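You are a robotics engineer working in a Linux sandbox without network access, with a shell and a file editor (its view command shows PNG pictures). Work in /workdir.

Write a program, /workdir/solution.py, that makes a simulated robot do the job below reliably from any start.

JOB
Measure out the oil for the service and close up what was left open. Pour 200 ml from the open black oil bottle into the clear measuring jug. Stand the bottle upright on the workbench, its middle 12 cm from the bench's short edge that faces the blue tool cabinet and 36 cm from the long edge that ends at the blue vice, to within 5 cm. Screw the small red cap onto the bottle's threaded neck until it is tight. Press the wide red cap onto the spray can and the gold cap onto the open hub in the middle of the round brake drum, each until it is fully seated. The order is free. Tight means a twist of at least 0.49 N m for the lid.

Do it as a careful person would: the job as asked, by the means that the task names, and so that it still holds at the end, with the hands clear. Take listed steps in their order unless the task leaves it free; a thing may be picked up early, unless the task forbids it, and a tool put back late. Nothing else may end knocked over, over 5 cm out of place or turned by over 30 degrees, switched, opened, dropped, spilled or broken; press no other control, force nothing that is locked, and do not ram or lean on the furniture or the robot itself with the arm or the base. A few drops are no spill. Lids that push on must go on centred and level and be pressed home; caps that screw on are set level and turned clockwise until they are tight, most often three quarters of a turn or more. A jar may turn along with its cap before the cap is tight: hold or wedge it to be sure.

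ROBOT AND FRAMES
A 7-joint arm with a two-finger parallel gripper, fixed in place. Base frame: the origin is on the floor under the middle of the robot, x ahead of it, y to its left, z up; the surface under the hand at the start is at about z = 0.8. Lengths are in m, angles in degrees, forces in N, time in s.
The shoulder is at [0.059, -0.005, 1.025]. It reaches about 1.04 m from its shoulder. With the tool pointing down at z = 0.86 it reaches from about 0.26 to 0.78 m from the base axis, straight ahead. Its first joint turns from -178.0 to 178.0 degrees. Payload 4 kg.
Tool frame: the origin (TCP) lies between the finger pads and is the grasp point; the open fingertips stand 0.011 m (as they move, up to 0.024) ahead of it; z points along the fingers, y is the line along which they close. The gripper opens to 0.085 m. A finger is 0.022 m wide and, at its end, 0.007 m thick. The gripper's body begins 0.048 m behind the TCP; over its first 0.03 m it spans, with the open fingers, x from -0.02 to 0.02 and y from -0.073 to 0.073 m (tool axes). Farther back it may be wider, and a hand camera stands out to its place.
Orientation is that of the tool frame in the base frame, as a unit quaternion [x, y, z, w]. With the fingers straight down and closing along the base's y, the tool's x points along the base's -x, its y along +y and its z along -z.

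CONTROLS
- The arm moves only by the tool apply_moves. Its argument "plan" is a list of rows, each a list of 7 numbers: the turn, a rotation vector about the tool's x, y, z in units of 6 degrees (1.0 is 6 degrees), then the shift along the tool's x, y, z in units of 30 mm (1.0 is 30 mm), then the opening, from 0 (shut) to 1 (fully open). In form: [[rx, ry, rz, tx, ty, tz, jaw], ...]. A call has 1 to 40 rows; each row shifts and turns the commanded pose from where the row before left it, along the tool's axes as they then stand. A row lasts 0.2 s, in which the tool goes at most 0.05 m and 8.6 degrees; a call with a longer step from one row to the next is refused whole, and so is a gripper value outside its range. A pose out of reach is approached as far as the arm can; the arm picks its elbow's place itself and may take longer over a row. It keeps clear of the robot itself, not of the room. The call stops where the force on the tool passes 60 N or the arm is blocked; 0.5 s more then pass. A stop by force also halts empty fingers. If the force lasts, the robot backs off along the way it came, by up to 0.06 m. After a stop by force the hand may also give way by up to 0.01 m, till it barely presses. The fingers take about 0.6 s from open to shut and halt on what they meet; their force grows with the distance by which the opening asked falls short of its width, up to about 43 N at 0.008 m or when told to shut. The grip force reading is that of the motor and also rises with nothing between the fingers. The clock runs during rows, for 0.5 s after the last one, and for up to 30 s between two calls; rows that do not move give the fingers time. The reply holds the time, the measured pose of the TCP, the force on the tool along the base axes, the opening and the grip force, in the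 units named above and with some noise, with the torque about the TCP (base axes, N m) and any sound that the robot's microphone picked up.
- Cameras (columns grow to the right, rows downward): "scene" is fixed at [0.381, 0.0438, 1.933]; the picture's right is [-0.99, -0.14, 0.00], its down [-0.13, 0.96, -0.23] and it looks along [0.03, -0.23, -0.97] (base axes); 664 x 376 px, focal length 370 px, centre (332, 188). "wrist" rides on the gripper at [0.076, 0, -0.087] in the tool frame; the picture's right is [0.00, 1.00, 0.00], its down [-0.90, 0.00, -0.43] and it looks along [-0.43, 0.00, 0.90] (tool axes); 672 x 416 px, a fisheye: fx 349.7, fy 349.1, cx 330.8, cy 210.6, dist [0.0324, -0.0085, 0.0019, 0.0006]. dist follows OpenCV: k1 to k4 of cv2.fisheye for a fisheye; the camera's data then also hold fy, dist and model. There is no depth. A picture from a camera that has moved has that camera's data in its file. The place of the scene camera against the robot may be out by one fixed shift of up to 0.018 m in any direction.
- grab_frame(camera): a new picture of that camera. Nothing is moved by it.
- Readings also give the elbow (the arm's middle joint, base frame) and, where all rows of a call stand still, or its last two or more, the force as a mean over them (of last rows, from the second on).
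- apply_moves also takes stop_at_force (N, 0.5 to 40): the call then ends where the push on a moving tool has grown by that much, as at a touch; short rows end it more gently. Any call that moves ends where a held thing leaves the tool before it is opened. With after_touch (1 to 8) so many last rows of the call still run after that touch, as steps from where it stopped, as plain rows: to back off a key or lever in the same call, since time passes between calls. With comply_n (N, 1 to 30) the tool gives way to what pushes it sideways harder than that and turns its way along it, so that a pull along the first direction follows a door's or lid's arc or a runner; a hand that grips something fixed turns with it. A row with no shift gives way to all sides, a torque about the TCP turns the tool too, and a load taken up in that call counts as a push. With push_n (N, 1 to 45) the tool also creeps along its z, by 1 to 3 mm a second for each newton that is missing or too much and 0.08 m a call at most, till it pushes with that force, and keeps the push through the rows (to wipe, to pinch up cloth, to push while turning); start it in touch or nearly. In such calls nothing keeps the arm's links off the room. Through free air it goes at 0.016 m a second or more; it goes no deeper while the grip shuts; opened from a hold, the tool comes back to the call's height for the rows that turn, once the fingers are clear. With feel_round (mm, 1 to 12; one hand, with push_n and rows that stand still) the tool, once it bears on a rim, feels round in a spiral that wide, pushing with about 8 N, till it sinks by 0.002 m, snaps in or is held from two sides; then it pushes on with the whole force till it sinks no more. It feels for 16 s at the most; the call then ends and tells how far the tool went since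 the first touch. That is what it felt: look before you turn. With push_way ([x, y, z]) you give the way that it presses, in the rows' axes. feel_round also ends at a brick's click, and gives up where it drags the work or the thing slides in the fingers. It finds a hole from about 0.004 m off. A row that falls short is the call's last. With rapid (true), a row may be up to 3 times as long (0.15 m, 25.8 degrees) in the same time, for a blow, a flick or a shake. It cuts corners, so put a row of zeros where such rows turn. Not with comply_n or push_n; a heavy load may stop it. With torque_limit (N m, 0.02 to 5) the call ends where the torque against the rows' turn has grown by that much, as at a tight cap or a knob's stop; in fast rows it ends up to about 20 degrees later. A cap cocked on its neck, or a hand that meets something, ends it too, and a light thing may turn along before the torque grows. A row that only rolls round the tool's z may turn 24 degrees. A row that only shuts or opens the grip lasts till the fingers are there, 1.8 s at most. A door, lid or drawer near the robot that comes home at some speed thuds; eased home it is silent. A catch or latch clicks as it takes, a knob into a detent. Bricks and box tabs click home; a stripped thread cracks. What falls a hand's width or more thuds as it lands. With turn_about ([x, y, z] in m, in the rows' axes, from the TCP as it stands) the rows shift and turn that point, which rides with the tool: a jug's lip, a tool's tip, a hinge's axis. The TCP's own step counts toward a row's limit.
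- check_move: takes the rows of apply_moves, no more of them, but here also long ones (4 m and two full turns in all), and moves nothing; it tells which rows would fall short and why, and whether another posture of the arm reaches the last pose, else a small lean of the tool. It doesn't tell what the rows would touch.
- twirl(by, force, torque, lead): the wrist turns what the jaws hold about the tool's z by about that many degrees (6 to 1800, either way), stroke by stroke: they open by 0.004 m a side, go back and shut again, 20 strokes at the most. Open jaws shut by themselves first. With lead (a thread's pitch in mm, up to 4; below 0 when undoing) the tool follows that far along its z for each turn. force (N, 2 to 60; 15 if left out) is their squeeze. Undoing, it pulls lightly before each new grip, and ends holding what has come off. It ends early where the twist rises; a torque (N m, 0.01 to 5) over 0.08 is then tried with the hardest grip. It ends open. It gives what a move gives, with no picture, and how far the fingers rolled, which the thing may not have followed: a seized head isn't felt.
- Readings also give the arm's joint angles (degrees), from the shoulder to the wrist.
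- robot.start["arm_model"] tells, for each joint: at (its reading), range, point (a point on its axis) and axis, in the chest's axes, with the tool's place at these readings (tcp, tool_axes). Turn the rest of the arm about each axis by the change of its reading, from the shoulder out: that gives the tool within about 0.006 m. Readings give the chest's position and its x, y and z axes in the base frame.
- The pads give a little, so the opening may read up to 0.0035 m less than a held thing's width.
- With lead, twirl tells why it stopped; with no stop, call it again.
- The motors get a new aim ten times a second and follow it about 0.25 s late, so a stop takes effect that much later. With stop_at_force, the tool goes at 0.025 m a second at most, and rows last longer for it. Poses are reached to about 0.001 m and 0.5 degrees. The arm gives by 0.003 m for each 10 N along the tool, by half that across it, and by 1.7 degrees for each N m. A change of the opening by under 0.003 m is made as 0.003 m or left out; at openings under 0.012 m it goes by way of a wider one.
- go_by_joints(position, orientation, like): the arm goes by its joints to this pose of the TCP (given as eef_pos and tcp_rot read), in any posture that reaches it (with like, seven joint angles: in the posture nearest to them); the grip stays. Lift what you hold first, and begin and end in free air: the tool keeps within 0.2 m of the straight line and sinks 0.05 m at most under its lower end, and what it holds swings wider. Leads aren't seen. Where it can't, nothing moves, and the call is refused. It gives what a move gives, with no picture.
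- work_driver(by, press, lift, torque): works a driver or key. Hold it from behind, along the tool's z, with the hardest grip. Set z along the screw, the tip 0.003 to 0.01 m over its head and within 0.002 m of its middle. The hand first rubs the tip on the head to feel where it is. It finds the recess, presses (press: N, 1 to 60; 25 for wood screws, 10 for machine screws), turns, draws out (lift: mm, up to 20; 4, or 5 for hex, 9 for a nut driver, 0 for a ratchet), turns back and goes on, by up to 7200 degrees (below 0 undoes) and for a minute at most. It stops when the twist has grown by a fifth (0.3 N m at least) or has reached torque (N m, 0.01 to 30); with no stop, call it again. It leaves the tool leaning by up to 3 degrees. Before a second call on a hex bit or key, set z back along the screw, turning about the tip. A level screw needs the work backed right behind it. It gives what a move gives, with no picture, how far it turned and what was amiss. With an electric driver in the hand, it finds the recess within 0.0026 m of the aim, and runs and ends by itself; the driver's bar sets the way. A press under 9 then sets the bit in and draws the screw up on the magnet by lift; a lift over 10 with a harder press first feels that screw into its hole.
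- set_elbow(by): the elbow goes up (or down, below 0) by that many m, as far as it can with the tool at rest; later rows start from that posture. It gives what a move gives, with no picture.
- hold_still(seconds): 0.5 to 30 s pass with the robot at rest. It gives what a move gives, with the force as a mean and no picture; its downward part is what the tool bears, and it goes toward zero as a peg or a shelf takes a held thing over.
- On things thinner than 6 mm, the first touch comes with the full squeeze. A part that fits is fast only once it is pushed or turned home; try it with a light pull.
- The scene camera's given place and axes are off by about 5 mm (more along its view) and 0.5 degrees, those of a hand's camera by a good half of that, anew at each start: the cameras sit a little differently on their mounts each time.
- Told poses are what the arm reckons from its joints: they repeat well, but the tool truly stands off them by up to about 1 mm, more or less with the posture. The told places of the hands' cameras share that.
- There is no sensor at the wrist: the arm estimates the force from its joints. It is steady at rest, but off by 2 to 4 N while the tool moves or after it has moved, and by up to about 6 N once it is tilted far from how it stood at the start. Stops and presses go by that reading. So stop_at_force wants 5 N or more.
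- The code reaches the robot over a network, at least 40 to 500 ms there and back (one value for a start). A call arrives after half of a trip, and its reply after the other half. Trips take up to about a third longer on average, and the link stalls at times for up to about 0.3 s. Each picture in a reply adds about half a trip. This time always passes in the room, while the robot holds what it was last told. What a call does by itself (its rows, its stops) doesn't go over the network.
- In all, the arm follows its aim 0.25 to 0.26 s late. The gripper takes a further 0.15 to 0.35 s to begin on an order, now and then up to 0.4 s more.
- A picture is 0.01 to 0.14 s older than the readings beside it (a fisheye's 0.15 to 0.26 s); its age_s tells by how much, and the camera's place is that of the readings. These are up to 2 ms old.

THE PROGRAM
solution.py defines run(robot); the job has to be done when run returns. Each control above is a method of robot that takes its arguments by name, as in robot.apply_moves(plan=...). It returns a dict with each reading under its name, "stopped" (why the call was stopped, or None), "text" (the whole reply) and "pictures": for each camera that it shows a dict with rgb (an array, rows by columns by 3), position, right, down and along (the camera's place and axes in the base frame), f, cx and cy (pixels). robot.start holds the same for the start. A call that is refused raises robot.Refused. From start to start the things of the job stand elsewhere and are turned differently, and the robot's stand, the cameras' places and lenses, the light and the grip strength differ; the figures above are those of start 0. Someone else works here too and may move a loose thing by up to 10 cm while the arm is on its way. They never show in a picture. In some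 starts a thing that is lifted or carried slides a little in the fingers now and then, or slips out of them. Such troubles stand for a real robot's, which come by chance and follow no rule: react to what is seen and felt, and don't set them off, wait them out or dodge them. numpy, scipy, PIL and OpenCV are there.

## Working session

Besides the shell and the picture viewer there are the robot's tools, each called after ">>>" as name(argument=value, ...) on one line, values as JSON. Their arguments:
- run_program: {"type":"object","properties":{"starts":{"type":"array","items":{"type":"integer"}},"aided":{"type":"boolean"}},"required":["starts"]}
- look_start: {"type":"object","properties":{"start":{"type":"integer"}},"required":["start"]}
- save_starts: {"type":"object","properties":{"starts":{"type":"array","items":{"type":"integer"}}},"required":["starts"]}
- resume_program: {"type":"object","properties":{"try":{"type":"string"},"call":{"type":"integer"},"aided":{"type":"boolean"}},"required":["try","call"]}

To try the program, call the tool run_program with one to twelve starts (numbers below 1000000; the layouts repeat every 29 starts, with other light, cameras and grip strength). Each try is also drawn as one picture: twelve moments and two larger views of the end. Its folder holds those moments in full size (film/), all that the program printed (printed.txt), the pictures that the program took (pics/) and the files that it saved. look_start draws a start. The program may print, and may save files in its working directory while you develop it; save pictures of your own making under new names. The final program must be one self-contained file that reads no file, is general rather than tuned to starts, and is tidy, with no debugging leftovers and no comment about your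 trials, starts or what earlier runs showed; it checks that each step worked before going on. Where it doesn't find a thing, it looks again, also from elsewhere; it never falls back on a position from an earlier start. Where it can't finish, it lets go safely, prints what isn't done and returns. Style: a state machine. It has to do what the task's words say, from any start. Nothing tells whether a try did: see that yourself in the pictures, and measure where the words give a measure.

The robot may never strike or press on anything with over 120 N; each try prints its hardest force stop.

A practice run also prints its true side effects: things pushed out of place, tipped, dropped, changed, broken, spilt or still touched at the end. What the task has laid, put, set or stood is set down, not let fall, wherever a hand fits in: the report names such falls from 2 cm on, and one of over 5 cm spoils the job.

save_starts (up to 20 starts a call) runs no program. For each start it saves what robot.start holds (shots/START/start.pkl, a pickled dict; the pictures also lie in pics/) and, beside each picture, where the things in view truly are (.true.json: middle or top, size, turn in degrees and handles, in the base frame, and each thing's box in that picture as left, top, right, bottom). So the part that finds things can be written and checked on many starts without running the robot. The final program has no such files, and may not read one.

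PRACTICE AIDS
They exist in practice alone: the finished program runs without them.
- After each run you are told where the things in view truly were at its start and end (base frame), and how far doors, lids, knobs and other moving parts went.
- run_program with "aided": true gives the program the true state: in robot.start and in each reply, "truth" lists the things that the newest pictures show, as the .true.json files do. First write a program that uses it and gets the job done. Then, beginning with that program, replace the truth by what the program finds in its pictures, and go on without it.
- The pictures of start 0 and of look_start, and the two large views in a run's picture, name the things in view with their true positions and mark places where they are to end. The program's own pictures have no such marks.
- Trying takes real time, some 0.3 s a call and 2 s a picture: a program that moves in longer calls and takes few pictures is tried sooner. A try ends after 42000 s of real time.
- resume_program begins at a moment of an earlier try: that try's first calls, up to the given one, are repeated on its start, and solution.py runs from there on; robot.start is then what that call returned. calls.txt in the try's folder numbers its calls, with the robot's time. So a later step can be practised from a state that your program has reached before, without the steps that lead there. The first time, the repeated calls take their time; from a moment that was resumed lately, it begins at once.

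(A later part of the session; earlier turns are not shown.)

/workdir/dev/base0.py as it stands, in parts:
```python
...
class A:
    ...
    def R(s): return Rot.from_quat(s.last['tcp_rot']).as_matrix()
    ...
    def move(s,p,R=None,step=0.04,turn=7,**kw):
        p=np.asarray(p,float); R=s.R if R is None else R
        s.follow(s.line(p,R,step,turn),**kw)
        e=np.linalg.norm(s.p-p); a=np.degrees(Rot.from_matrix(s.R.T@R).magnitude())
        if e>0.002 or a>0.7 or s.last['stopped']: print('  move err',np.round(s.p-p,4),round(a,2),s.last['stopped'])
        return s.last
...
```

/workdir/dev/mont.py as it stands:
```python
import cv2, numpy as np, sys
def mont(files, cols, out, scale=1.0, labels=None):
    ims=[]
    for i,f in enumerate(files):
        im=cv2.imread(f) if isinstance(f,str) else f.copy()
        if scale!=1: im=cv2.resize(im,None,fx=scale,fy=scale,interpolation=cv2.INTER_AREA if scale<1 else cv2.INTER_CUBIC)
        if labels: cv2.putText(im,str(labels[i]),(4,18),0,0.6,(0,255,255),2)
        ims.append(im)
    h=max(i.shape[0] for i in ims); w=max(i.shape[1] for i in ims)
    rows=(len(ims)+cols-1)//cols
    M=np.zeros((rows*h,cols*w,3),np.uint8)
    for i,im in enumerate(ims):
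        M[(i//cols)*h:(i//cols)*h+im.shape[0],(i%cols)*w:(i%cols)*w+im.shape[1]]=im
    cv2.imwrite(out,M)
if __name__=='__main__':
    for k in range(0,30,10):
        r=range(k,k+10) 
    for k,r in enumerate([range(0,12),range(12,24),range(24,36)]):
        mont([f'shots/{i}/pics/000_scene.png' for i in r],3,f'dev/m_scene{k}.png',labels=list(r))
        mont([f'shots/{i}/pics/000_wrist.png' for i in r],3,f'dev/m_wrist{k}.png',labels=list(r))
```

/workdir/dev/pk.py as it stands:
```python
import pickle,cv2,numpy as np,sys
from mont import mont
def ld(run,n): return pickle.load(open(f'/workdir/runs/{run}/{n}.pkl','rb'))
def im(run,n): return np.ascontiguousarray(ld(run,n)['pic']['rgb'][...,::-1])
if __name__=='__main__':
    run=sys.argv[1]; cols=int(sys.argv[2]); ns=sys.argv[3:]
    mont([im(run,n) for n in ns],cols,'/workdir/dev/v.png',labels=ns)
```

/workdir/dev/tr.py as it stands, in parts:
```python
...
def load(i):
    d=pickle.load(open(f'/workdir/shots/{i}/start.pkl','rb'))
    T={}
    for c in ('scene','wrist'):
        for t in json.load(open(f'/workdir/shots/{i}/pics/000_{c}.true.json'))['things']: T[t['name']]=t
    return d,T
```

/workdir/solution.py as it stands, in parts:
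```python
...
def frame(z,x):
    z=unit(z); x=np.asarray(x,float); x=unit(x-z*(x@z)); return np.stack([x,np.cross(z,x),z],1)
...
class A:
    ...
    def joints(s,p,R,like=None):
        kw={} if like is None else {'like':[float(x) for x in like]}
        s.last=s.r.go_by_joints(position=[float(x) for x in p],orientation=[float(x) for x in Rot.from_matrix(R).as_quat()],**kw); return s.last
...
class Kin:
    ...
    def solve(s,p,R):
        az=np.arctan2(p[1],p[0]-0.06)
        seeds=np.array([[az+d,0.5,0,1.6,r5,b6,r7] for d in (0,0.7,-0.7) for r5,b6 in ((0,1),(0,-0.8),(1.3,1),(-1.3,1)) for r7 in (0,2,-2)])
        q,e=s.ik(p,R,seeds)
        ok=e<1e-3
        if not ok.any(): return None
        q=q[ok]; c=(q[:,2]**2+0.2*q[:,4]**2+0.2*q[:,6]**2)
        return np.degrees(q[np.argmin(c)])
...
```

```bash
cd /workdir && head -8 runs/007_start4/printed.txt | cut -c1-900; python3 dev/pk.py 007_start4 2 jug1 jug2 top0 top1 top2 top3
```

```text
begin t 133.5 p [0.3847, 0.315, 1.0064] F [0.2, -4.8, -10.1] T [0.57, -0.32, 1.06] w 0.0557 g 37.9 q [94.3, 42.8, 10.5, 137.3, 98.8, 80.5, -98.3] stop None []
['stopped', 'text', 'time', 'eef_pos', 'tcp_rot', 'force', 'torque', 'gripper_width', 'grasp_force', 'joint angles', 'elbow', 'chest position', 'chest axes', 'taken', 'truth', 'pictures', 'arm_model']
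85 [(134.4, -10.5), (135.6, -10.43, 0.57), (136.7, -10.35, 0.56), (137.8, -10.28, 0.57), (138.9, -10.2, 0.56), (140.1, -10.14, 0.56), (141.2, -10.12, 0.56), (142.3, -10.06, 0.56), (143.4, -10.02, 0.57), (145.6, -9.99, 0.56), (147.7, -9.91, 0.57), (149.8, -9.86, 0.58), (151.9, -9.85, 0.57), (154.1, -9.84, 0.58), (156.2, -9.8, 0.57), (158.3, -9.77, 0.57), (160.4, -9.76, 0.57), (162.6, -9.79, 0.57), (164.7, -9.75, 0.57), (166.8, -9.68, 0.57), (168.9, -9.65, 0.57), (171.1, -9.64, 0.57), (173.2, -9.62, 0.57), (175.3, -9.58, 0.57), (177.4, -9.56, 0.57)]
88 [(178.5, -8.9), (179.6, -8.77, 0.51), (180.7, -8.61, 0.51), (181.8, -8.51, 0.52), (182.9, -8.43, 0.51), (184.1, -8.36, 0.51), (185.2, -8.3, 0.51), (186.3, -8.27, 0.52), (187.5, -8.22, 0.52), (189.6, -8.19, 0.52), (191.7, -8.14, 0.52), (193.8, -8.09, 0.52), (196.0, -8.07, 0.51), (198.1, -8.04, 0.52), (200.2, -8.02, 0.52), (202.3, -7.99, 0.51), (204.5, -7.99, 0.51), (206.6, -7.99, 0.51), (208.7, -7.99, 0.51), (210.8, -7.96, 0.51), (212.9, -7.92, 0.51)]
91 [(214.0, -8.6), (215.1, -8.51, 0.52), (216.2, -8.38, 0.53), (217.4, -8.29, 0.52), (218.5, -8.2, 0.52), (219.6, -8.14, 0.52), (220.7, -8.09, 0.53), (221.8, -8.02, 0.53), (223.0, -7.99, 0.53), (225.1, -7.91, 0.52), (227.2, -7.86, 0.52), (229.3, -7.81, 0.53), (231.5, -7.76, 0.52), (233.6, -7.73, 0.53), (235.7, -7.73, 0.53), (237.8, -7.72, 0.53), (240.0, -7.72, 0.53)]
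back t 246.6 p [0.3872, 0.3082, 1.0801] F [0.0, -3.1, -8.0] T [0.89, -0.76, 0.53] w 0.0552 g 36.5 q [75.9, 2.3, 5.1, 142.9, 116.6, 48.9, -145.9] stop None ["joints allow a turn about the tool's z of"]
    {'name': 'motor oil bottle', 'centre': [0.418, 0.324, 1.079], 'yaw': -154.0, 'tilt': 3, 'foot_top_z': [0.965, 1.194]}
    {'name': 'measuring jug', 'centre': [0.357, 0.444, 0.872], 'yaw': 167.0, 'tilt': 0, 'foot_top_z': [0.8, 0.945], 'handles': [[0.278, 0.461, 0.88]]}
```

View /workdir/dev/v.png

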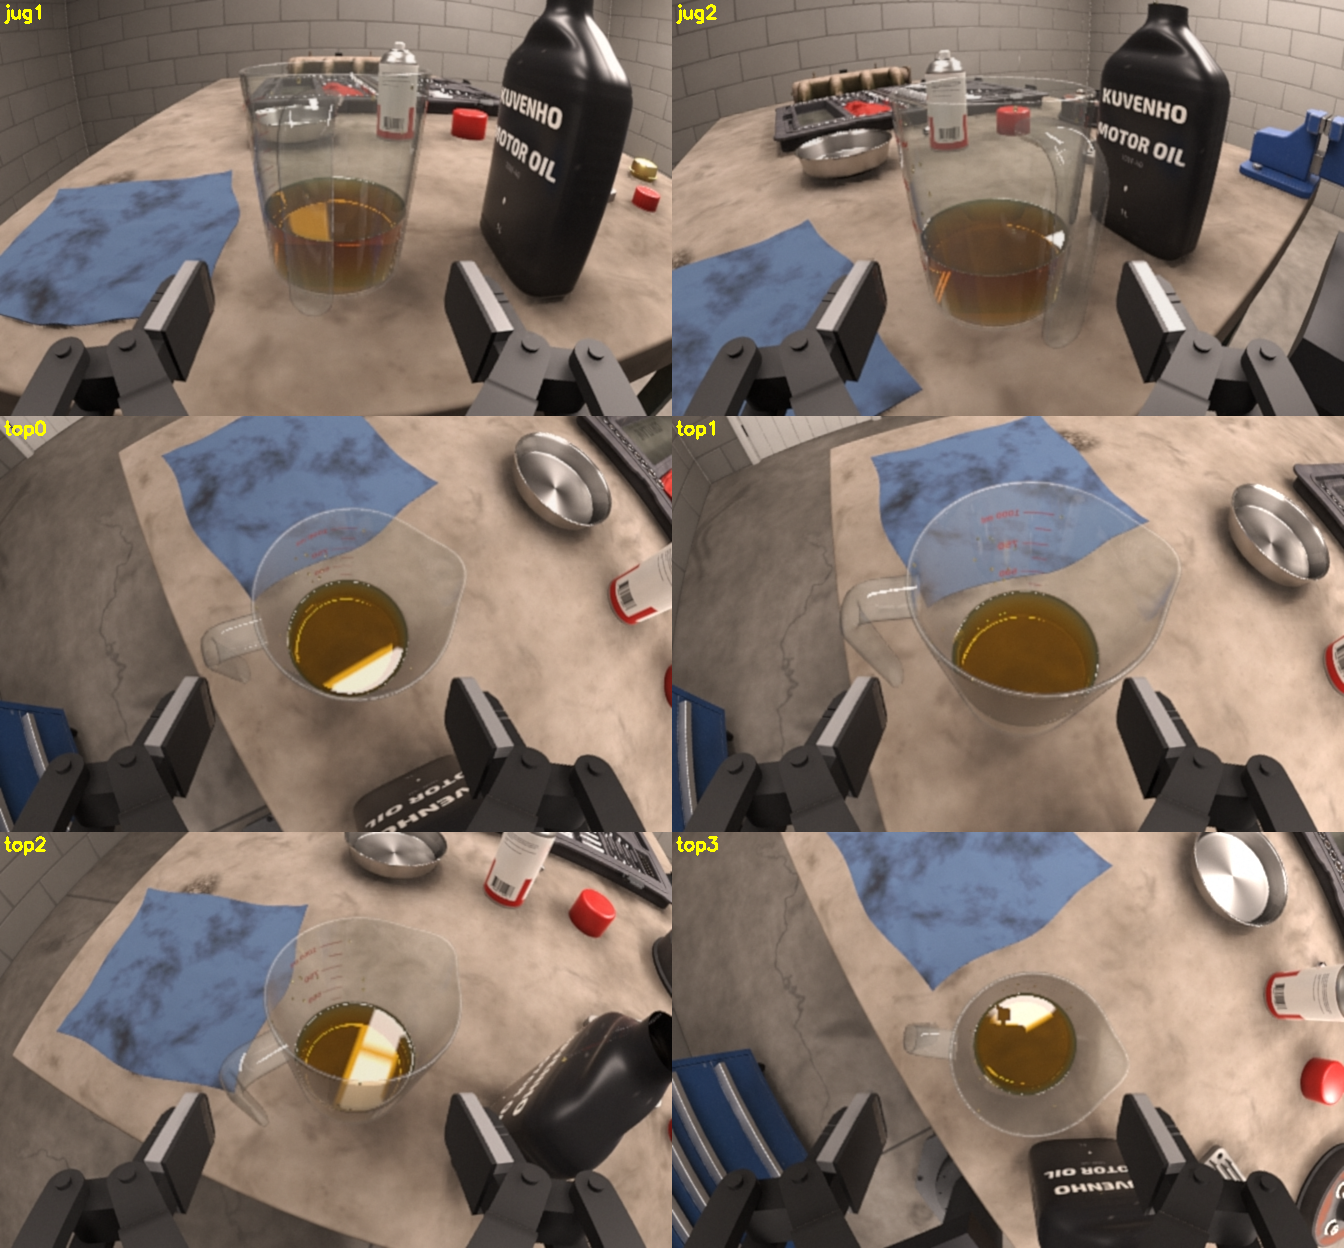

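```bash
cd /workdir
cat > dev/cam0.py <<'E'
import numpy as np, cv2
class View:
    def __init__(s,pic):
        s.rgb=pic['rgb']; s.c=np.array(pic['position'],float); s.M=np.array([pic['right'],pic['down'],pic['along']],float)
        s.f=np.array([pic['f'],pic.get('fy',pic['f'])]); s.pp=np.array([pic['cx'],pic['cy']]); s.k=pic.get('dist') if pic.get('model')=='fisheye' else None
    def project(s,P):
        X=(np.asarray(P,float)-s.c)@s.M.T
        if s.k is None: return X[...,:2]/X[...,2:]*s.f+s.pp
        r=np.hypot(X[...,0],X[...,1])+1e-12; t=np.arctan2(r,X[...,2]); t2=t*t; k=s.k
        return X[...,:2]*(t*(1+t2*(k[0]+t2*(k[1]+t2*(k[2]+t2*k[3]))))/r)[...,None]*s.f+s.pp
    def ray(s,uv):
        m=(np.asarray(uv,float)-s.pp)/s.f
        if s.k is None: d=np.concatenate([m,np.ones(m.shape[:-1]+(1,))],-1)
        else:
            td=np.linalg.norm(m,axis=-1)+1e-12; t=td.copy(); k=s.k
            for _ in range(8): t2=t*t; t=td/(1+t2*(k[0]+t2*(k[1]+t2*(k[2]+t2*k[3]))))
            d=np.concatenate([m*(np.sin(t)/td)[...,None],np.cos(t)[...,None]],-1)
        d=d@s.M; return d/np.linalg.norm(d,axis=-1,keepdims=True)
    def plane(s,uv,z):
        d=s.ray(uv); return s.c+d*((z-s.c[2])/d[...,2])[...,None]
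def circ(c,r,z,n=72):
    a=np.linspace(0,2*np.pi,n,endpoint=False); return np.stack([c[0]+r*np.cos(a),c[1]+r*np.sin(a),np.full(n,z)],1)
def zoom(v,box,k,curves=()):
    x0,y0,x1,y1=box; im=cv2.resize(np.ascontiguousarray(v.rgb[y0:y1,x0:x1,::-1]),None,fx=k,fy=k,interpolation=cv2.INTER_CUBIC)
    for P in curves:
        for u in v.project(P): cv2.circle(im,(int(round((u[0]-x0+0.5)*k-0.5)),int(round((u[1]-y0+0.5)*k-0.5))),1,(0,255,0),-1)
    return im
E
cd dev && python3 - <<'E'
from cam0 import *; from pk import *
J=(.357,.444)
cv=[circ(J,.045,.8,36),circ(J,.06,.945,36),circ(J,.0485,.852,36)]
a=zoom(View(ld('007_start4','jug1')['pic']),(220,50,450,320),3,cv)
b=zoom(View(ld('007_start4','top0')['pic']),(230,70,480,310),3,cv)
c=zoom(View(ld('007_start4','top1')['pic']),(270,55,450,200),4)
d=zoom(View(ld('006_start4','jug1')['pic']),(220,150,450,320),3,cv[:1])
mont([a,b,c,d],2,'v.png')
E
```

```text
(no output)
```

View /workdir/dev/v.png

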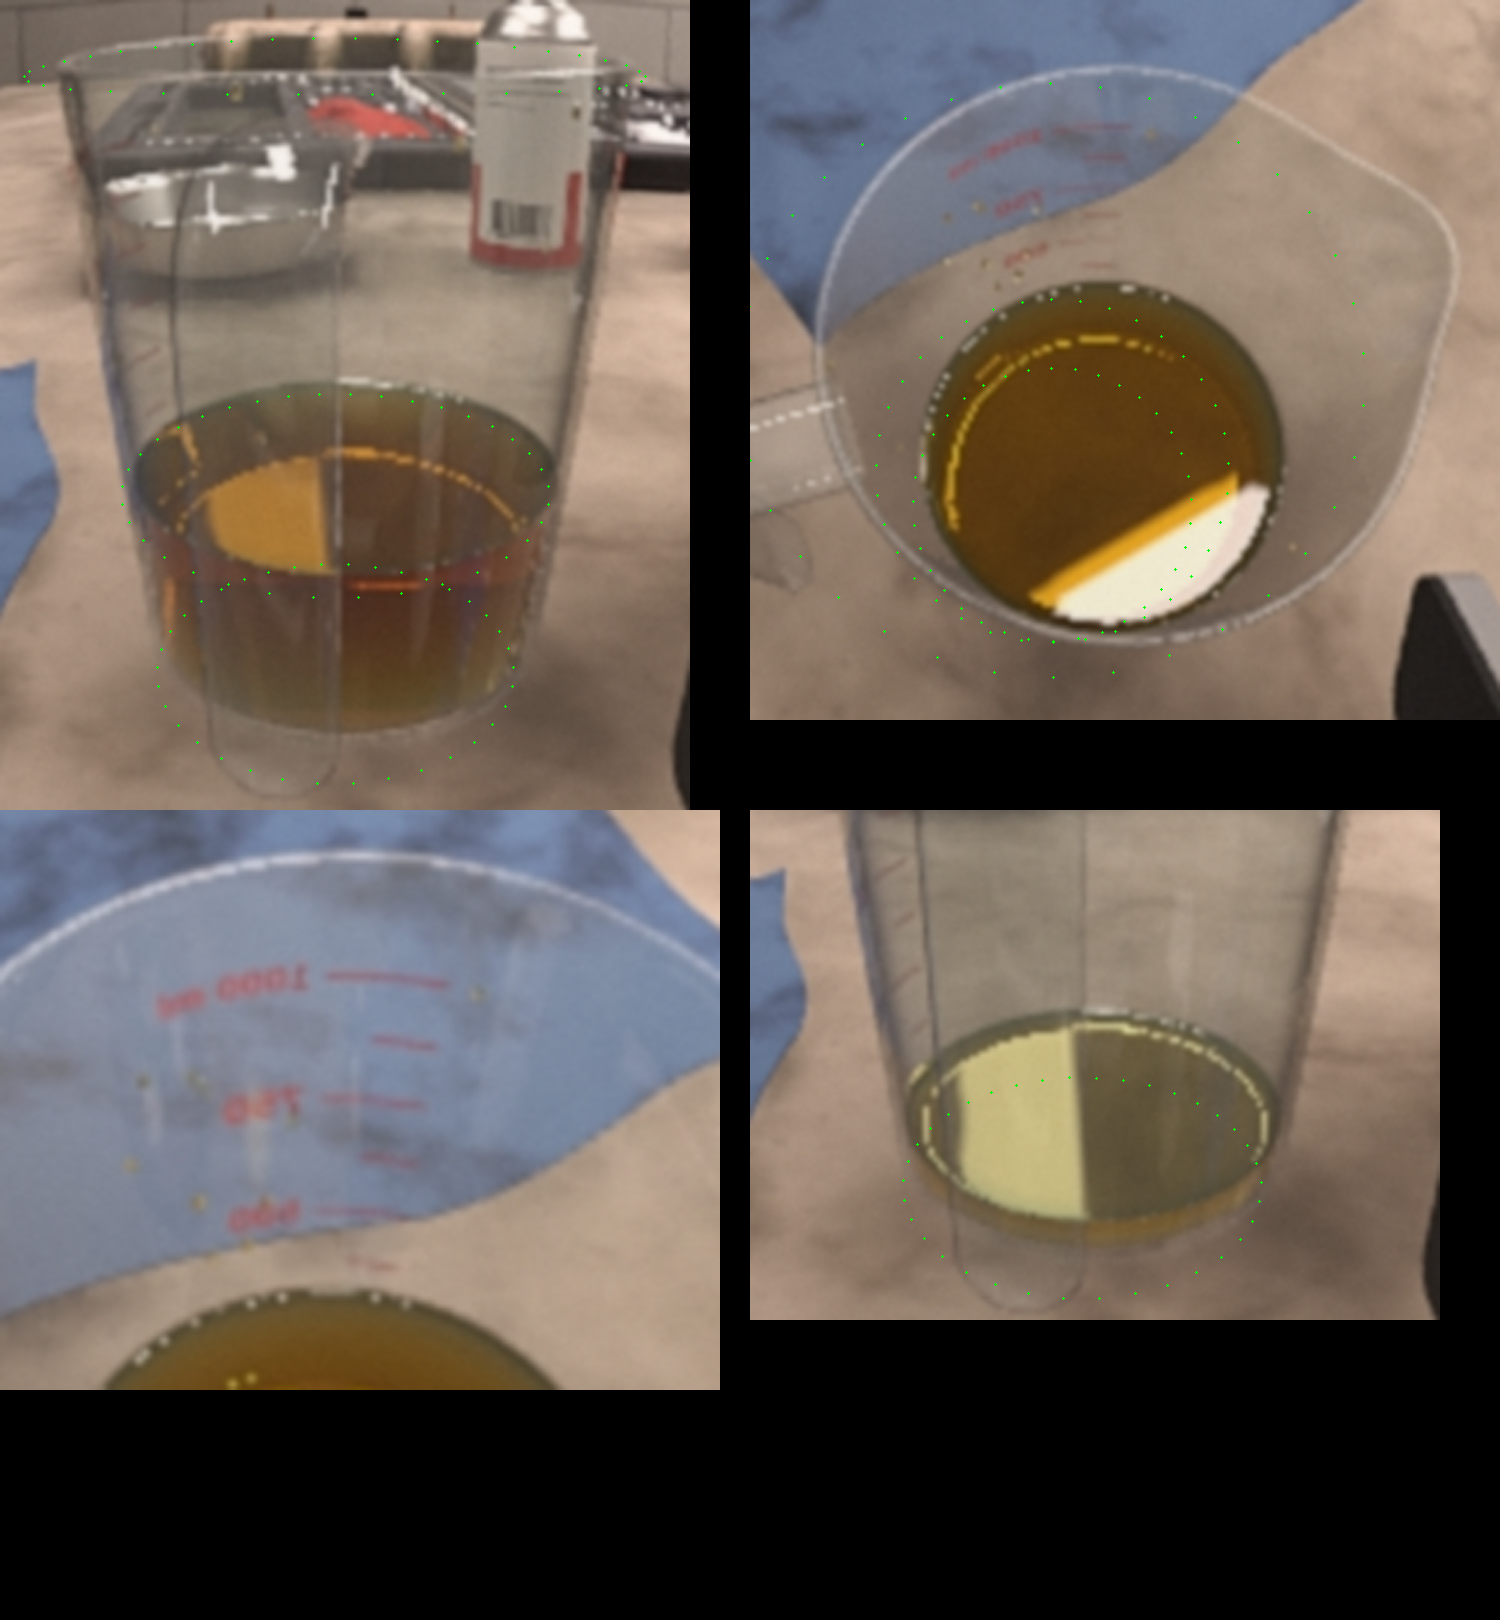

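```bash
cd /workdir/dev && python3 - <<'E'
from cam0 import *; from tr import *; from mont import mont
import json
ims=[]
for i in range(29):
    d,T=load(i); v=View(d['pictures']['scene']); aim=v.plane(v.pp,0.8)
    P=np.array([T[n]['centre'][:2] for n in ('motor oil bottle','measuring jug','brake drum','penetrating oil can') if n in T]+[t['centre'][:2] for n,t in T.items() if n=='lid'])
    az=np.degrees(np.arctan2(P[:,1],P[:,0])); a0=np.degrees(np.arctan2(aim[1],aim[0]))
    print(i,'aim r %.2f az %.0f'%(np.hypot(*aim[:2]),a0),'rel az %.0f..%.0f'%((az-a0).min(),(az-a0).max()),end=' | ' if i%2==0 else '\n')
    if i in (0,1,3,5,8,11,15,20,21,25,26,28):
        g=np.mgrid[0.3:-0.45:-0.003,0.45:-0.45:-0.003]; uv=v.project(np.stack([g[0],g[1],np.full(g[0].shape,0.75)],-1)).astype(np.float32)
        im=cv2.remap(v.rgb[...,::-1].copy(),uv[...,0],uv[...,1],1)
        for x in np.arange(-.4,.31,.1):
            for y in np.arange(-.4,.41,.1): cv2.circle(im,(int((0.45-y)/.003),int((0.3-x)/.003)),3 if abs(x)+abs(y)<.01 else 1,(0,255,0),-1)
        ims.append(im)
mont(ims,6,'v.png')
W=[load(i)[0]['pictures']['wrist'] for i in range(40)]
print([(w['f'],w['cx'],w['cy'],w['dist'][0]) for w in W[:6]])
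from scipy.spatial.transform import Rotation as Rot
for i in range(5):
    d,T=load(i); R=Rot.from_quat(d['tcp_rot']).as_matrix(); w=d['pictures']['wrist']; print(np.round(R.T@(w['position']-d['eef_pos']),4),np.round(R.T@w['along'],3),np.round(R.T@w['right'],3),d['gripper_width'])
mont([zoom(View(W[i]),(120,240,240,400),4) for i in (0,4,9,6)],4,'v2.png')
a=cv2.imread('v.png'); b=cv2.imread('v2.png'); mont([a,b],1,'v.png')
E
```

```text
0 aim r 0.47 az -28 rel az -29..30 | 1 aim r 0.65 az -41 rel az -32..20
2 aim r 0.52 az -24 rel az -20..28 | 3 aim r 0.61 az -23 rel az -25..31
4 aim r 0.56 az 18 rel az -24..33 | 5 aim r 0.46 az 18 rel az -25..30
6 aim r 0.46 az 12 rel az -27..17 | 7 aim r 0.54 az 19 rel az -27..24
8 aim r 0.66 az 39 rel az -24..22 | 9 aim r 0.53 az -24 rel az -23..24
10 aim r 0.59 az -31 rel az -24..24 | 11 aim r 0.53 az 40 rel az -10..27
12 aim r 0.63 az 15 rel az -14..25 | 13 aim r 0.66 az -3 rel az -9..23
14 aim r 0.51 az -38 rel az -18..30 | 15 aim r 0.65 az -65 rel az -25..17
16 aim r 0.68 az 41 rel az -21..29 | 17 aim r 0.72 az -45 rel az -26..19
18 aim r 0.44 az -6 rel az -20..31 | 19 aim r 0.53 az 11 rel az -25..29
20 aim r 0.62 az 38 rel az -19..24 | 21 aim r 0.59 az -24 rel az -17..23
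22 aim r 0.62 az 18 rel az -24..24 | 23 aim r 0.66 az 24 rel az -24..24
24 aim r 0.60 az 21 rel az -22..30 | 25 aim r 0.70 az -59 rel az -21..26
26 aim r 0.55 az 54 rel az -24..15 | 27 aim r 0.64 az -23 rel az -21..27
28 aim r 0.56 az 27 rel az -30..27 | [(349.7, 330.8, 210.6, np.float64(0.0324)), (349.7, 330.8, 210.6, np.float64(0.0324)), (349.7, 330.8, 210.6, np.float64(0.0324)), (349.7, 330.8, 210.6, np.float64(0.0324)), (349.7, 330.8, 210.6, np.float64(0.0324)), (349.7, 330.8, 210.6, np.float64(0.0324))]
[ 0.0761  0.0001 -0.0867] [-0.43  -0.002  0.903] [-0.001  1.     0.001] 0.0853
[ 0.0763 -0.     -0.0863] [-0.432 -0.001  0.902] [-0.001  1.     0.   ] 0.0853
[ 0.0761  0.     -0.0863] [-0.431 -0.     0.902] [-0.  1. -0.] 0.0852
[ 0.0767 -0.0003 -0.0866] [-0.43   0.001  0.903] [ 0.002  1.    -0.   ] 0.0853
[ 0.0757 -0.0003 -0.0865] [-0.43  -0.     0.903] [-0.  1. -0.] 0.0851
```

View /workdir/dev/v.png

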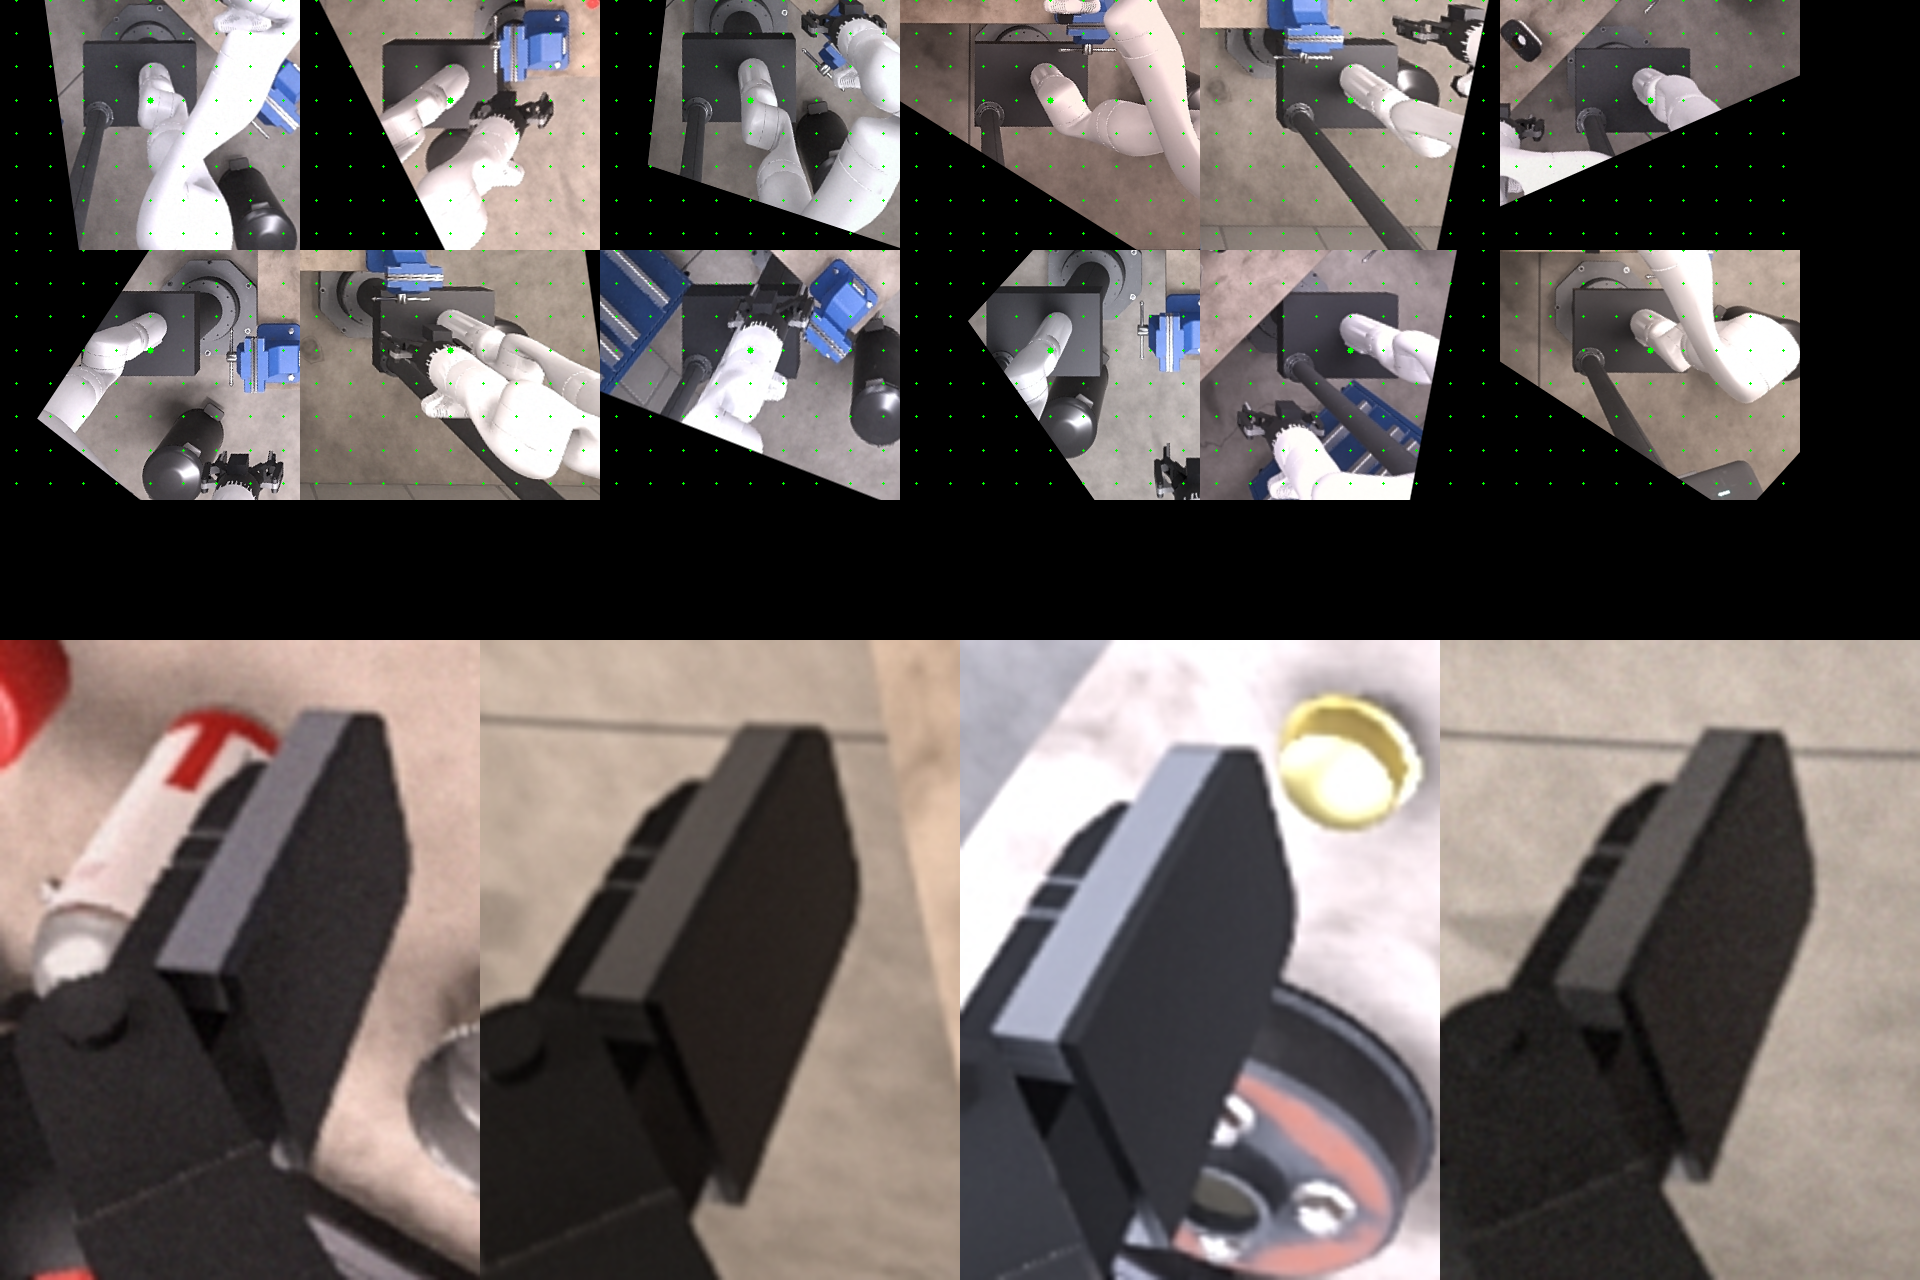

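```bash
cd /workdir/dev
cat > p1_geometry.py <<'E'
"""Service job at the workbench: measure out 200 ml of oil, stand the bottle at its place, fit three caps.

The job is a state machine (class Job). Below it lie a motion layer (Kinematics, Room, Arm) and a vision layer
(View, Eye and the find_* / fit_* functions). Lengths are in m, angles in degrees, joint angles in radians.
"""
import cv2
import numpy as np
from scipy import ndimage, optimize
from scipy.spatial.transform import Rotation

UP = np.array([0.0, 0.0, 1.0])
BENCH_Z = 0.8


class Trouble(Exception):
    """A step did not work out; the state machine decides how to go on."""


# ---------------------------------------------------------------------------------------------------- geometry

def unit(v):
    v = np.asarray(v, float)
    return v / np.linalg.norm(v, axis=-1, keepdims=True)


def turn(axis, degrees):
    return Rotation.from_rotvec(unit(axis) * np.radians(degrees)).as_matrix()


def heading(azimuth):
    return np.array([np.cos(np.radians(azimuth)), np.sin(np.radians(azimuth)), 0.0])


def azimuth_of(v):
    return float(np.degrees(np.arctan2(v[1], v[0])))


def at(xy, height):
    """The point that lies this high over the bench."""
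    return np.array([xy[0], xy[1], BENCH_Z + height])


def leaning(azimuth, lean):
    """Tool axes with the fingers leaning from straight down toward the azimuth, the camera on that side."""
    return turn(UP, azimuth) @ turn([0, 1, 0], -lean) @ np.diag([1.0, -1.0, -1.0])


def angle_between(a, b):
    return float(np.degrees(Rotation.from_matrix(a.T @ b).magnitude()))


def line(start, end, step=0.03, swing=6.0):
    """Evenly spaced poses from one pose (left out) to another."""
    (p0, r0), (p1, r1) = start, end
    spin = Rotation.from_matrix(r0.T @ r1).as_rotvec()
    n = max(1, int(np.ceil(max(np.linalg.norm(p1 - p0) / step, np.degrees(np.linalg.norm(spin)) / swing))))
    return [(p0 + (p1 - p0) * k / n, r0 @ Rotation.from_rotvec(spin * k / n).as_matrix()) for k in range(1, n + 1)]


def circle(radius, count=72):
    a = np.linspace(0, 2 * np.pi, count, endpoint=False)
    return radius * np.stack([np.cos(a), np.sin(a), 0 * a], 1)


E
cat > p2_motion.py <<'E'
# ------------------------------------------------------------------------------------------------------ motion

def mirrored(balls):
    return [(x, s * y, z, r) for x, y, z, r in balls for s in ((1, -1) if y else (1,))]


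# The hand as balls (x, y, z, radius) in the tool frame.
FINGER_BALLS = np.array(mirrored([(0, 0.046, 0.002, 0.011), (0, 0.048, -0.018, 0.013)]))
HAND_BALLS = np.array(mirrored([
    (0, 0.055, -0.045, 0.02), (0, 0.055, -0.075, 0.02), (0, 0.05, -0.1, 0.018), (0, 0.02, -0.078, 0.028),
    (0, 0, -0.115, 0.04), (0, 0, -0.15, 0.04), (0, 0, -0.19, 0.04), (0, 0, -0.23, 0.042), (0, 0, -0.27, 0.047),
    (0.083, 0, -0.104, 0.022), (0.062, 0.03, -0.156, 0.025), (0.062, 0, -0.156, 0.025),
    (-0.038, 0, -0.105, 0.022), (-0.038, 0, -0.125, 0.022)]))
NO_BALLS = np.zeros((0, 4))
CAMERA_POST = (np.array([-0.04, 0.17]), 0.03)


class Kinematics:
    """Forward and inverse kinematics for whole batches of postures."""

    def __init__(self, start):
        model = start["arm_model"]
        axes, origin = np.array(start["chest axes"]).T, np.array(start["chest position"])
        self.rest = np.radians(model["at"])
        self.low, self.high = np.radians(model["range"]).T
        self.points = np.array(model["point"]) @ axes.T + origin
        self.axes = unit(np.array(model["axis"]) @ axes.T)
        self.tcp = axes @ np.array(model["tcp"]) + origin
        self.tool = Rotation.from_matrix(axes @ np.array(model["tool_axes"]).T).as_matrix()
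        self.cross = np.array([np.cross(np.eye(3), a) for a in self.axes])

    def forward(self, q):
        """TCP, tool axes, joint points and joint axes of each posture."""
        change = np.atleast_2d(q) - self.rest
        rot, shift = np.tile(np.eye(3), (len(change), 1, 1)), np.zeros((len(change), 3))
        points, axes = np.empty((2, len(change), 7, 3))
        for i, k in enumerate(self.cross):
            points[:, i], axes[:, i] = rot @ self.points[i] + shift, rot @ self.axes[i]
            a = change[:, i, None, None]
            rot = rot @ (np.eye(3) + np.sin(a) * k + (1 - np.cos(a)) * (k @ k))
            shift = points[:, i] - rot @ self.points[i]
        return rot @ self.tcp + shift, rot @ self.tool, points, axes

    def inverse(self, p, rot, q, rounds=40):
        """Postures near the seeds q that reach the poses with the elbow up, and whether each one does."""
        q = np.array(np.atleast_2d(q), float)
        for k in range(rounds + 1):
            tcp, tool, points, axes = self.forward(q)
            spin = Rotation.from_matrix(rot @ tool.transpose(0, 2, 1)).as_rotvec()
            error = np.concatenate([p - tcp, 0.3 * spin], 1)
            if k == rounds:
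                return q, np.linalg.norm(error, axis=1) < 0.001
            jac = np.concatenate([np.cross(axes, tcp[:, None] - points), 0.3 * axes], 2).transpose(0, 2, 1)
            damping = (1e-4 + 0.05 * (error ** 2).sum(1))[:, None, None] * np.eye(6)
            inverse = np.linalg.solve(jac @ jac.transpose(0, 2, 1) + damping, jac).transpose(0, 2, 1)
            step = (inverse @ error[..., None])[..., 0]
            if k < rounds - 4:
                ease = np.maximum(0, self.low + 0.3 - q) - np.maximum(0, q - self.high + 0.3)
                ease[:, 2] -= 0.3 * q[:, 2]
                step += ease - (inverse @ (jac @ ease[..., None]))[..., 0]
            step /= np.maximum(1, np.abs(step).max(1) / 0.4)[:, None]
            q = np.clip(q + step, self.low + 0.04, self.high - 0.04)

    def strain(self, q):
        """How awkward postures are: joints near their ends, the elbow swung out or behind the shoulder."""
        near = np.maximum(0, 0.35 - np.minimum(q - self.low, self.high - q))
        return 12 * (near ** 2).sum(-1) + 0.5 * q[..., 2] ** 2 + np.minimum(0, q[..., 1] + 0.3) ** 2

    def seeds(self, p):
        facing = np.arctan2(p[1], p[0] - self.points[0, 0])
        wrists = [(0, 0.9, 0, 0), (0, -0.7, 0, 0), (0, 0.9, 2, 0), (0, 0.9, -2, 0)]
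        wrists += [(s * 1.5, b * 1.2, -s * b * 1.2, s * b * 0.6) for s in (1, -1) for b in (1, -1)]
        return np.array([[facing + aside, 0.5, 0, 1.7, q5, q6, q7] for q5, q6, q7, aside in wrists])


class Room:
    """What the arm has to keep clear of: upright things of known shape, and mapped clutter of known height."""

    def __init__(self):
        self.things = {}
        self.layers = []

    def put(self, name, *posts):
        """Each post is (end, other end, radius, height): a rounded upright slab on the bench."""
        self.things[name] = posts

    def gap(self, centres, radii, skip=(), ground=BENCH_Z):
        """Least distance of the balls (last axis) from the bench and from what stands on it."""
        xy, z = centres[..., :2], centres[..., 2]
        walls = [(grid.read(distance, xy), height) for grid, distance, height in self.layers]
        for name, posts in self.things.items():
            for a, b, radius, height in posts if name not in skip else ():
                along = np.clip((xy - a) @ (b - a) / max((b - a) @ (b - a), 1e-9), 0, 1)
                walls.append((np.linalg.norm(xy - a - along[..., None] * (b - a), axis=-1) - radius, height))
        least = z - ground
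        for aside, height in walls:
            above = z - BENCH_Z - height
            outside = np.hypot(np.maximum(aside, 0), np.maximum(above, 0))
            least = np.minimum(least, outside + np.minimum(np.maximum(aside, above), 0))
        return (least - radii).min(-1)


class Arm:
    """Plans and makes moves, and keeps the newest readings."""

    def __init__(self, robot, room):
        self.robot, self.room = robot, room
        self.kin = Kinematics(robot.start)
        self.reply = robot.start
        self.jaw = 1.0
        self.load = NO_BALLS
        self.random = np.random.default_rng(0)

    @property
    def p(self):
        return np.array(self.reply["eef_pos"])

    @property
    def rot(self):
        return Rotation.from_quat(self.reply["tcp_rot"]).as_matrix()

    @property
    def pose(self):
        return self.p, self.rot

    @property
    def q(self):
        return np.radians(self.reply["joint angles"])

    @property
    def width(self):
        return self.reply["gripper_width"]

    # Planning

    def clearance(self, q, skip=(), load=None):
        """Least distance of the arm, the hand and its load from the room and from the robot itself."""
        load = self.load if load is None else load
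        tcp, tool, points, _ = self.kin.forward(q)

        def placed(balls):
            return tcp[:, None] + balls[:, :3] @ tool.transpose(0, 2, 1)

        share = np.linspace(0, 1, 7)[:, None]
        upper = points[:, 1, None] * (1 - share) + points[:, 3, None] * share
        lower = points[:, 3, None] * (1 - share) + points[:, 5, None] * share
        body = np.concatenate([placed(HAND_BALLS), upper[:, 2:], lower], 1)
        radii = np.concatenate([HAND_BALLS[:, 3], np.full(12, 0.06)])
        front = np.concatenate([FINGER_BALLS, load])
        least = np.minimum(self.room.gap(body, radii, skip), self.room.gap(placed(front), front[:, 3], skip, 0.0))
        post = np.linalg.norm(body[..., :2] - CAMERA_POST[0], axis=-1) - radii - CAMERA_POST[1]
        hand = np.concatenate([HAND_BALLS, front])
        trunk = np.concatenate([upper[:, :5], points[:, 1, None] - np.outer([0.08, 0.16, 0.24], UP)], 1)
        own = np.linalg.norm(placed(hand)[:, :, None] - trunk[:, None], axis=-1) - hand[:, 3, None] - 0.065
        behind = body[..., 0].min(1) + 0.25
        return np.min([least, post.min(1) - 0.01, own.min((1, 2)), behind], 0)

    def postures(self, poses):
        """All postures found for each pose: their joint angles and the index of their pose."""
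        seeds = [self.kin.seeds(p) for p, _ in poses]
        index = np.repeat(np.arange(len(poses)), len(seeds[0]))
        places, axes = (np.array(part)[index] for part in zip(*poses))
        q, reached = self.kin.inverse(places, axes, np.concatenate(seeds))
        fresh = np.zeros(len(q), bool)
        fresh[np.unique(np.column_stack([index, np.round(q * 2)]), axis=0, return_index=True)[1]] = True
        return q[reached & fresh], index[reached & fresh]

    def options(self, paths, skip=(), load=None, wanted=0.03, least=0.008):
        """Ways to follow equally long paths of poses, best first: (cost, index of the path, first posture)."""
        q, index = self.postures([path[0] for path in paths])
        first, strain, gap = q, np.zeros(len(q)), np.ones(len(q))
        for k in range(len(paths[0])):
            if not len(q):
                return []
            places, axes = (np.array(part) for part in zip(*(paths[i][k] for i in index)))
            after, reached = self.kin.inverse(places, axes, q, 10)
            gap = np.minimum(gap, self.clearance(after, skip, load))
            strain = np.maximum(strain, self.kin.strain(after))
            good = reached & (gap > least) & (np.abs(after - q).max(1) < 1.0)
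            q, index, first, strain, gap = after[good], index[good], first[good], strain[good], gap[good]
        cost = strain + 2 * (np.maximum(0, wanted - gap) / wanted) ** 2 + 0.08 * np.abs(first - self.q).sum(1)
        return [(cost[i], index[i], first[i]) for i in np.argsort(cost)]

    def route(self, goal, upright=None):
        """Postures to pass on the way to a goal. An upright axis of the tool frame stays near the vertical."""
        start = self.q
        share = np.linspace(0, 1, 25)[:, None, None]
        ends = self.clearance(np.array([start, goal])) - 0.003

        def passable(near, far, gap):
            q = (near * (1 - share) + far * share).reshape(-1, 7)
            tcp, tool = self.kin.forward(q)[:2]
            away = np.linalg.norm(tcp - self.kin.forward(near)[0], axis=1)
            good = self.clearance(q) > np.minimum(0.035, gap + 0.15 * away)
            if upright is not None:
                good &= (tool @ upright)[:, 2] > np.cos(np.radians(28))
            return good.reshape(len(share), -1).all(0)

        half = ((start + goal) / 2)[None]
        if passable(start, half, ends[0])[0] and passable(goal, half, ends[1])[0]:
            return [goal]
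        for spread in (0.2, 0.35, 0.5, 0.7, 1.0):
            mix = self.random.uniform(0, 1, (300, 1))
            vias = start * mix + goal * (1 - mix) + self.random.normal(0, spread, (300, 7)) * [1, 1, 0.3, 1, 1, 1, 1]
            vias = np.clip(vias, self.kin.low + 0.15, self.kin.high - 0.15)
            vias = vias[self.clearance(vias) > 0.04]
            for end, gap in zip((start, goal), ends):
                vias = vias[passable(end, vias, gap)] if len(vias) else vias
            if len(vias):
                length = np.linalg.norm(vias - start, axis=1) + np.linalg.norm(vias - goal, axis=1)
                return [vias[np.argmin(length + self.kin.strain(vias))], goal]
        return None

    def hops(self, start, end):
        """A straight way in joint space, cut into pieces along which the tool goes nearly straight."""
        tcp = self.kin.forward(np.linspace(start, end, 9))[0]
        if np.linalg.norm(tcp - np.linspace(tcp[0], tcp[-1], 9), axis=1).max() < 0.04:
            return [end]
        return self.hops(start, (start + end) / 2) + self.hops((start + end) / 2, end)

    # Moving

    def travel(self, goal, upright=None):
        """Goes to a posture by the joints. Tells whether it got there."""
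        way = self.route(goal, upright)
        if way is None:
            return False
        for a, b in zip([self.q] + way, way):
            for q in self.hops(a, b):
                tcp, tool = self.kin.forward(q)[:2]
                try:
                    self.reply = self.robot.go_by_joints(position=tcp[0].tolist(), like=np.degrees(q).tolist(),
                                                         orientation=Rotation.from_matrix(tool[0]).as_quat().tolist())
                except self.robot.Refused:
                    return False
                if self.reply["stopped"]:
                    raise Trouble("the arm was stopped on its way: " + self.reply["stopped"])
        return True

    def reach(self, paths, costs=None, upright=None, **limits):
        """Goes to the beginning of the best of several paths and tells which one that is."""
        options = self.options(paths, **limits)
        if costs is not None:
            options.sort(key=lambda option: option[0] + costs[option[1]])
        for _, index, q in options[:8]:
            if self.travel(q, upright):
                return index
        raise Trouble("no way found for the arm")

    def rows(self, poses):
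        rows = []
        for (p0, r0), (p1, r1) in zip([self.pose] + poses, poses):
            spin = Rotation.from_matrix(r0.T @ r1).as_rotvec(degrees=True)
            rows.append([*(spin / 6).tolist(), *(r0.T @ (p1 - p0) / 0.03).tolist(), self.jaw])
        return rows

    def can_follow(self, poses):
        return "would fall short" not in self.robot.check_move(plan=self.rows(poses))["text"]

    def follow(self, poses, **options):
        for k in range(0, len(poses), 40):
            self.reply = self.robot.apply_moves(plan=self.rows(poses[k:k + 40]), **options)
            if self.reply["stopped"]:
                return False
        return np.linalg.norm(self.p - poses[-1][0]) < 0.005 and angle_between(self.rot, poses[-1][1]) < 3

    def move(self, p, rot=None, step=0.03, swing=6.0, **options):
        """A straight move of the tool. Tells whether it got there."""
        return self.follow(line(self.pose, (p, self.rot if rot is None else rot), step, swing), **options)

    def glide(self, p, rot=None, step=0.03, swing=6.0):
        if not self.move(p, rot, step, swing):
            raise Trouble("a move fell short: %s" % (self.reply["stopped"] or "out of reach"))

    def stand(self, rows=1, **options):
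        self.reply = self.robot.apply_moves(plan=[[0, 0, 0, 0, 0, 0, self.jaw]] * rows, **options)

    def grip(self, width):
        self.jaw = float(np.clip(width / 0.085, 0, 1))
        self.stand()

    def wait(self, seconds=0.5):
        """Rests, and gives the mean force on the tool."""
        self.reply = self.robot.hold_still(seconds=seconds)
        return np.array(self.reply["mean force"])


E
cat > p3_view.py <<'E'
# ------------------------------------------------------------------------------------------------------ vision

CAMERA_AT = np.array([0.076, 0.0, -0.087])
CAMERA_SLANT = 25.5


def camera_pose(place, azimuth, lean):
    """The tool's pose that puts the hand's camera at a place, looking down and by lean toward the azimuth."""
    rot = leaning(azimuth, lean + CAMERA_SLANT)
    return place - rot @ CAMERA_AT, rot


class Grid:
    """A square map of the bench's plane: rows follow y, columns follow x."""

    def __init__(self, centre, half, cell):
        count = int(round(half / cell))
        self.cell, self.size = cell, 2 * count + 1
        self.corner = np.asarray(centre[:2], float) - count * cell

    def points(self, height):
        y, x = np.mgrid[:self.size, :self.size] * self.cell
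        return np.stack([x + self.corner[0], y + self.corner[1], np.full(x.shape, BENCH_Z + height)], -1)

    def read(self, values, xy):
        index = (xy - self.corner) / self.cell
        return ndimage.map_coordinates(values, [index[..., 1], index[..., 0]], order=1, mode="nearest")


E
cat > x_survey.py <<'E'
import pickle, time
def run(robot):
    room=Room(); arm=Arm(robot,room); out=[]; T={}
    def snap(tag):
        arm.wait(0.5); r=robot.grab_frame(camera='wrist')
        out.append({'tag':tag,'pic':r['pictures']['wrist'],'p':arm.p,'R':arm.rot,'truth':r.get('truth'),'w':arm.width})
        for t in r.get('truth') or []:
            n=t['name']
            if n=='lid': n='small' if t['size'][0]<0.05 else 'wide'
            T[n]=t
    sc=robot.start['pictures']['scene']; aim=sc['position']+sc['along']*(BENCH_Z-sc['position'][2])/sc['along'][2]
    a0=azimuth_of(aim)
    room.put('all',(aim[:2],aim[:2],2.0,0.225))
    for r,da,h,lean in ((0.42,-22,0.56,-8),(0.42,22,0.56,-8),(0.62,20,0.52,0),(0.6,0,0.5,8),(0.62,-20,0.52,0)):
        t=time.time(); pose=camera_pose(at(r*heading(a0+da),h),a0+da,lean)
        arm.reach([[pose]]); snap('survey'); print(np.round(np.degrees(arm.q)),np.round(arm.p-pose[0],4),arm.reply['time'],round(time.time()-t,2))
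    pickle.dump(out,open('data.pkl','wb'))
    print(sorted(T))
E
cat > build.sh <<'E'
#!/bin/bash
# usage: build.sh [extra files]  -> /workdir/solution.py
cd /workdir/dev && cat p[0-9]_*.py "$@" > ../solution.py && python3 -m py_compile ../solution.py
E
chmod +x build.sh && ./build.sh x_survey.py
```

```text
(no output)
```

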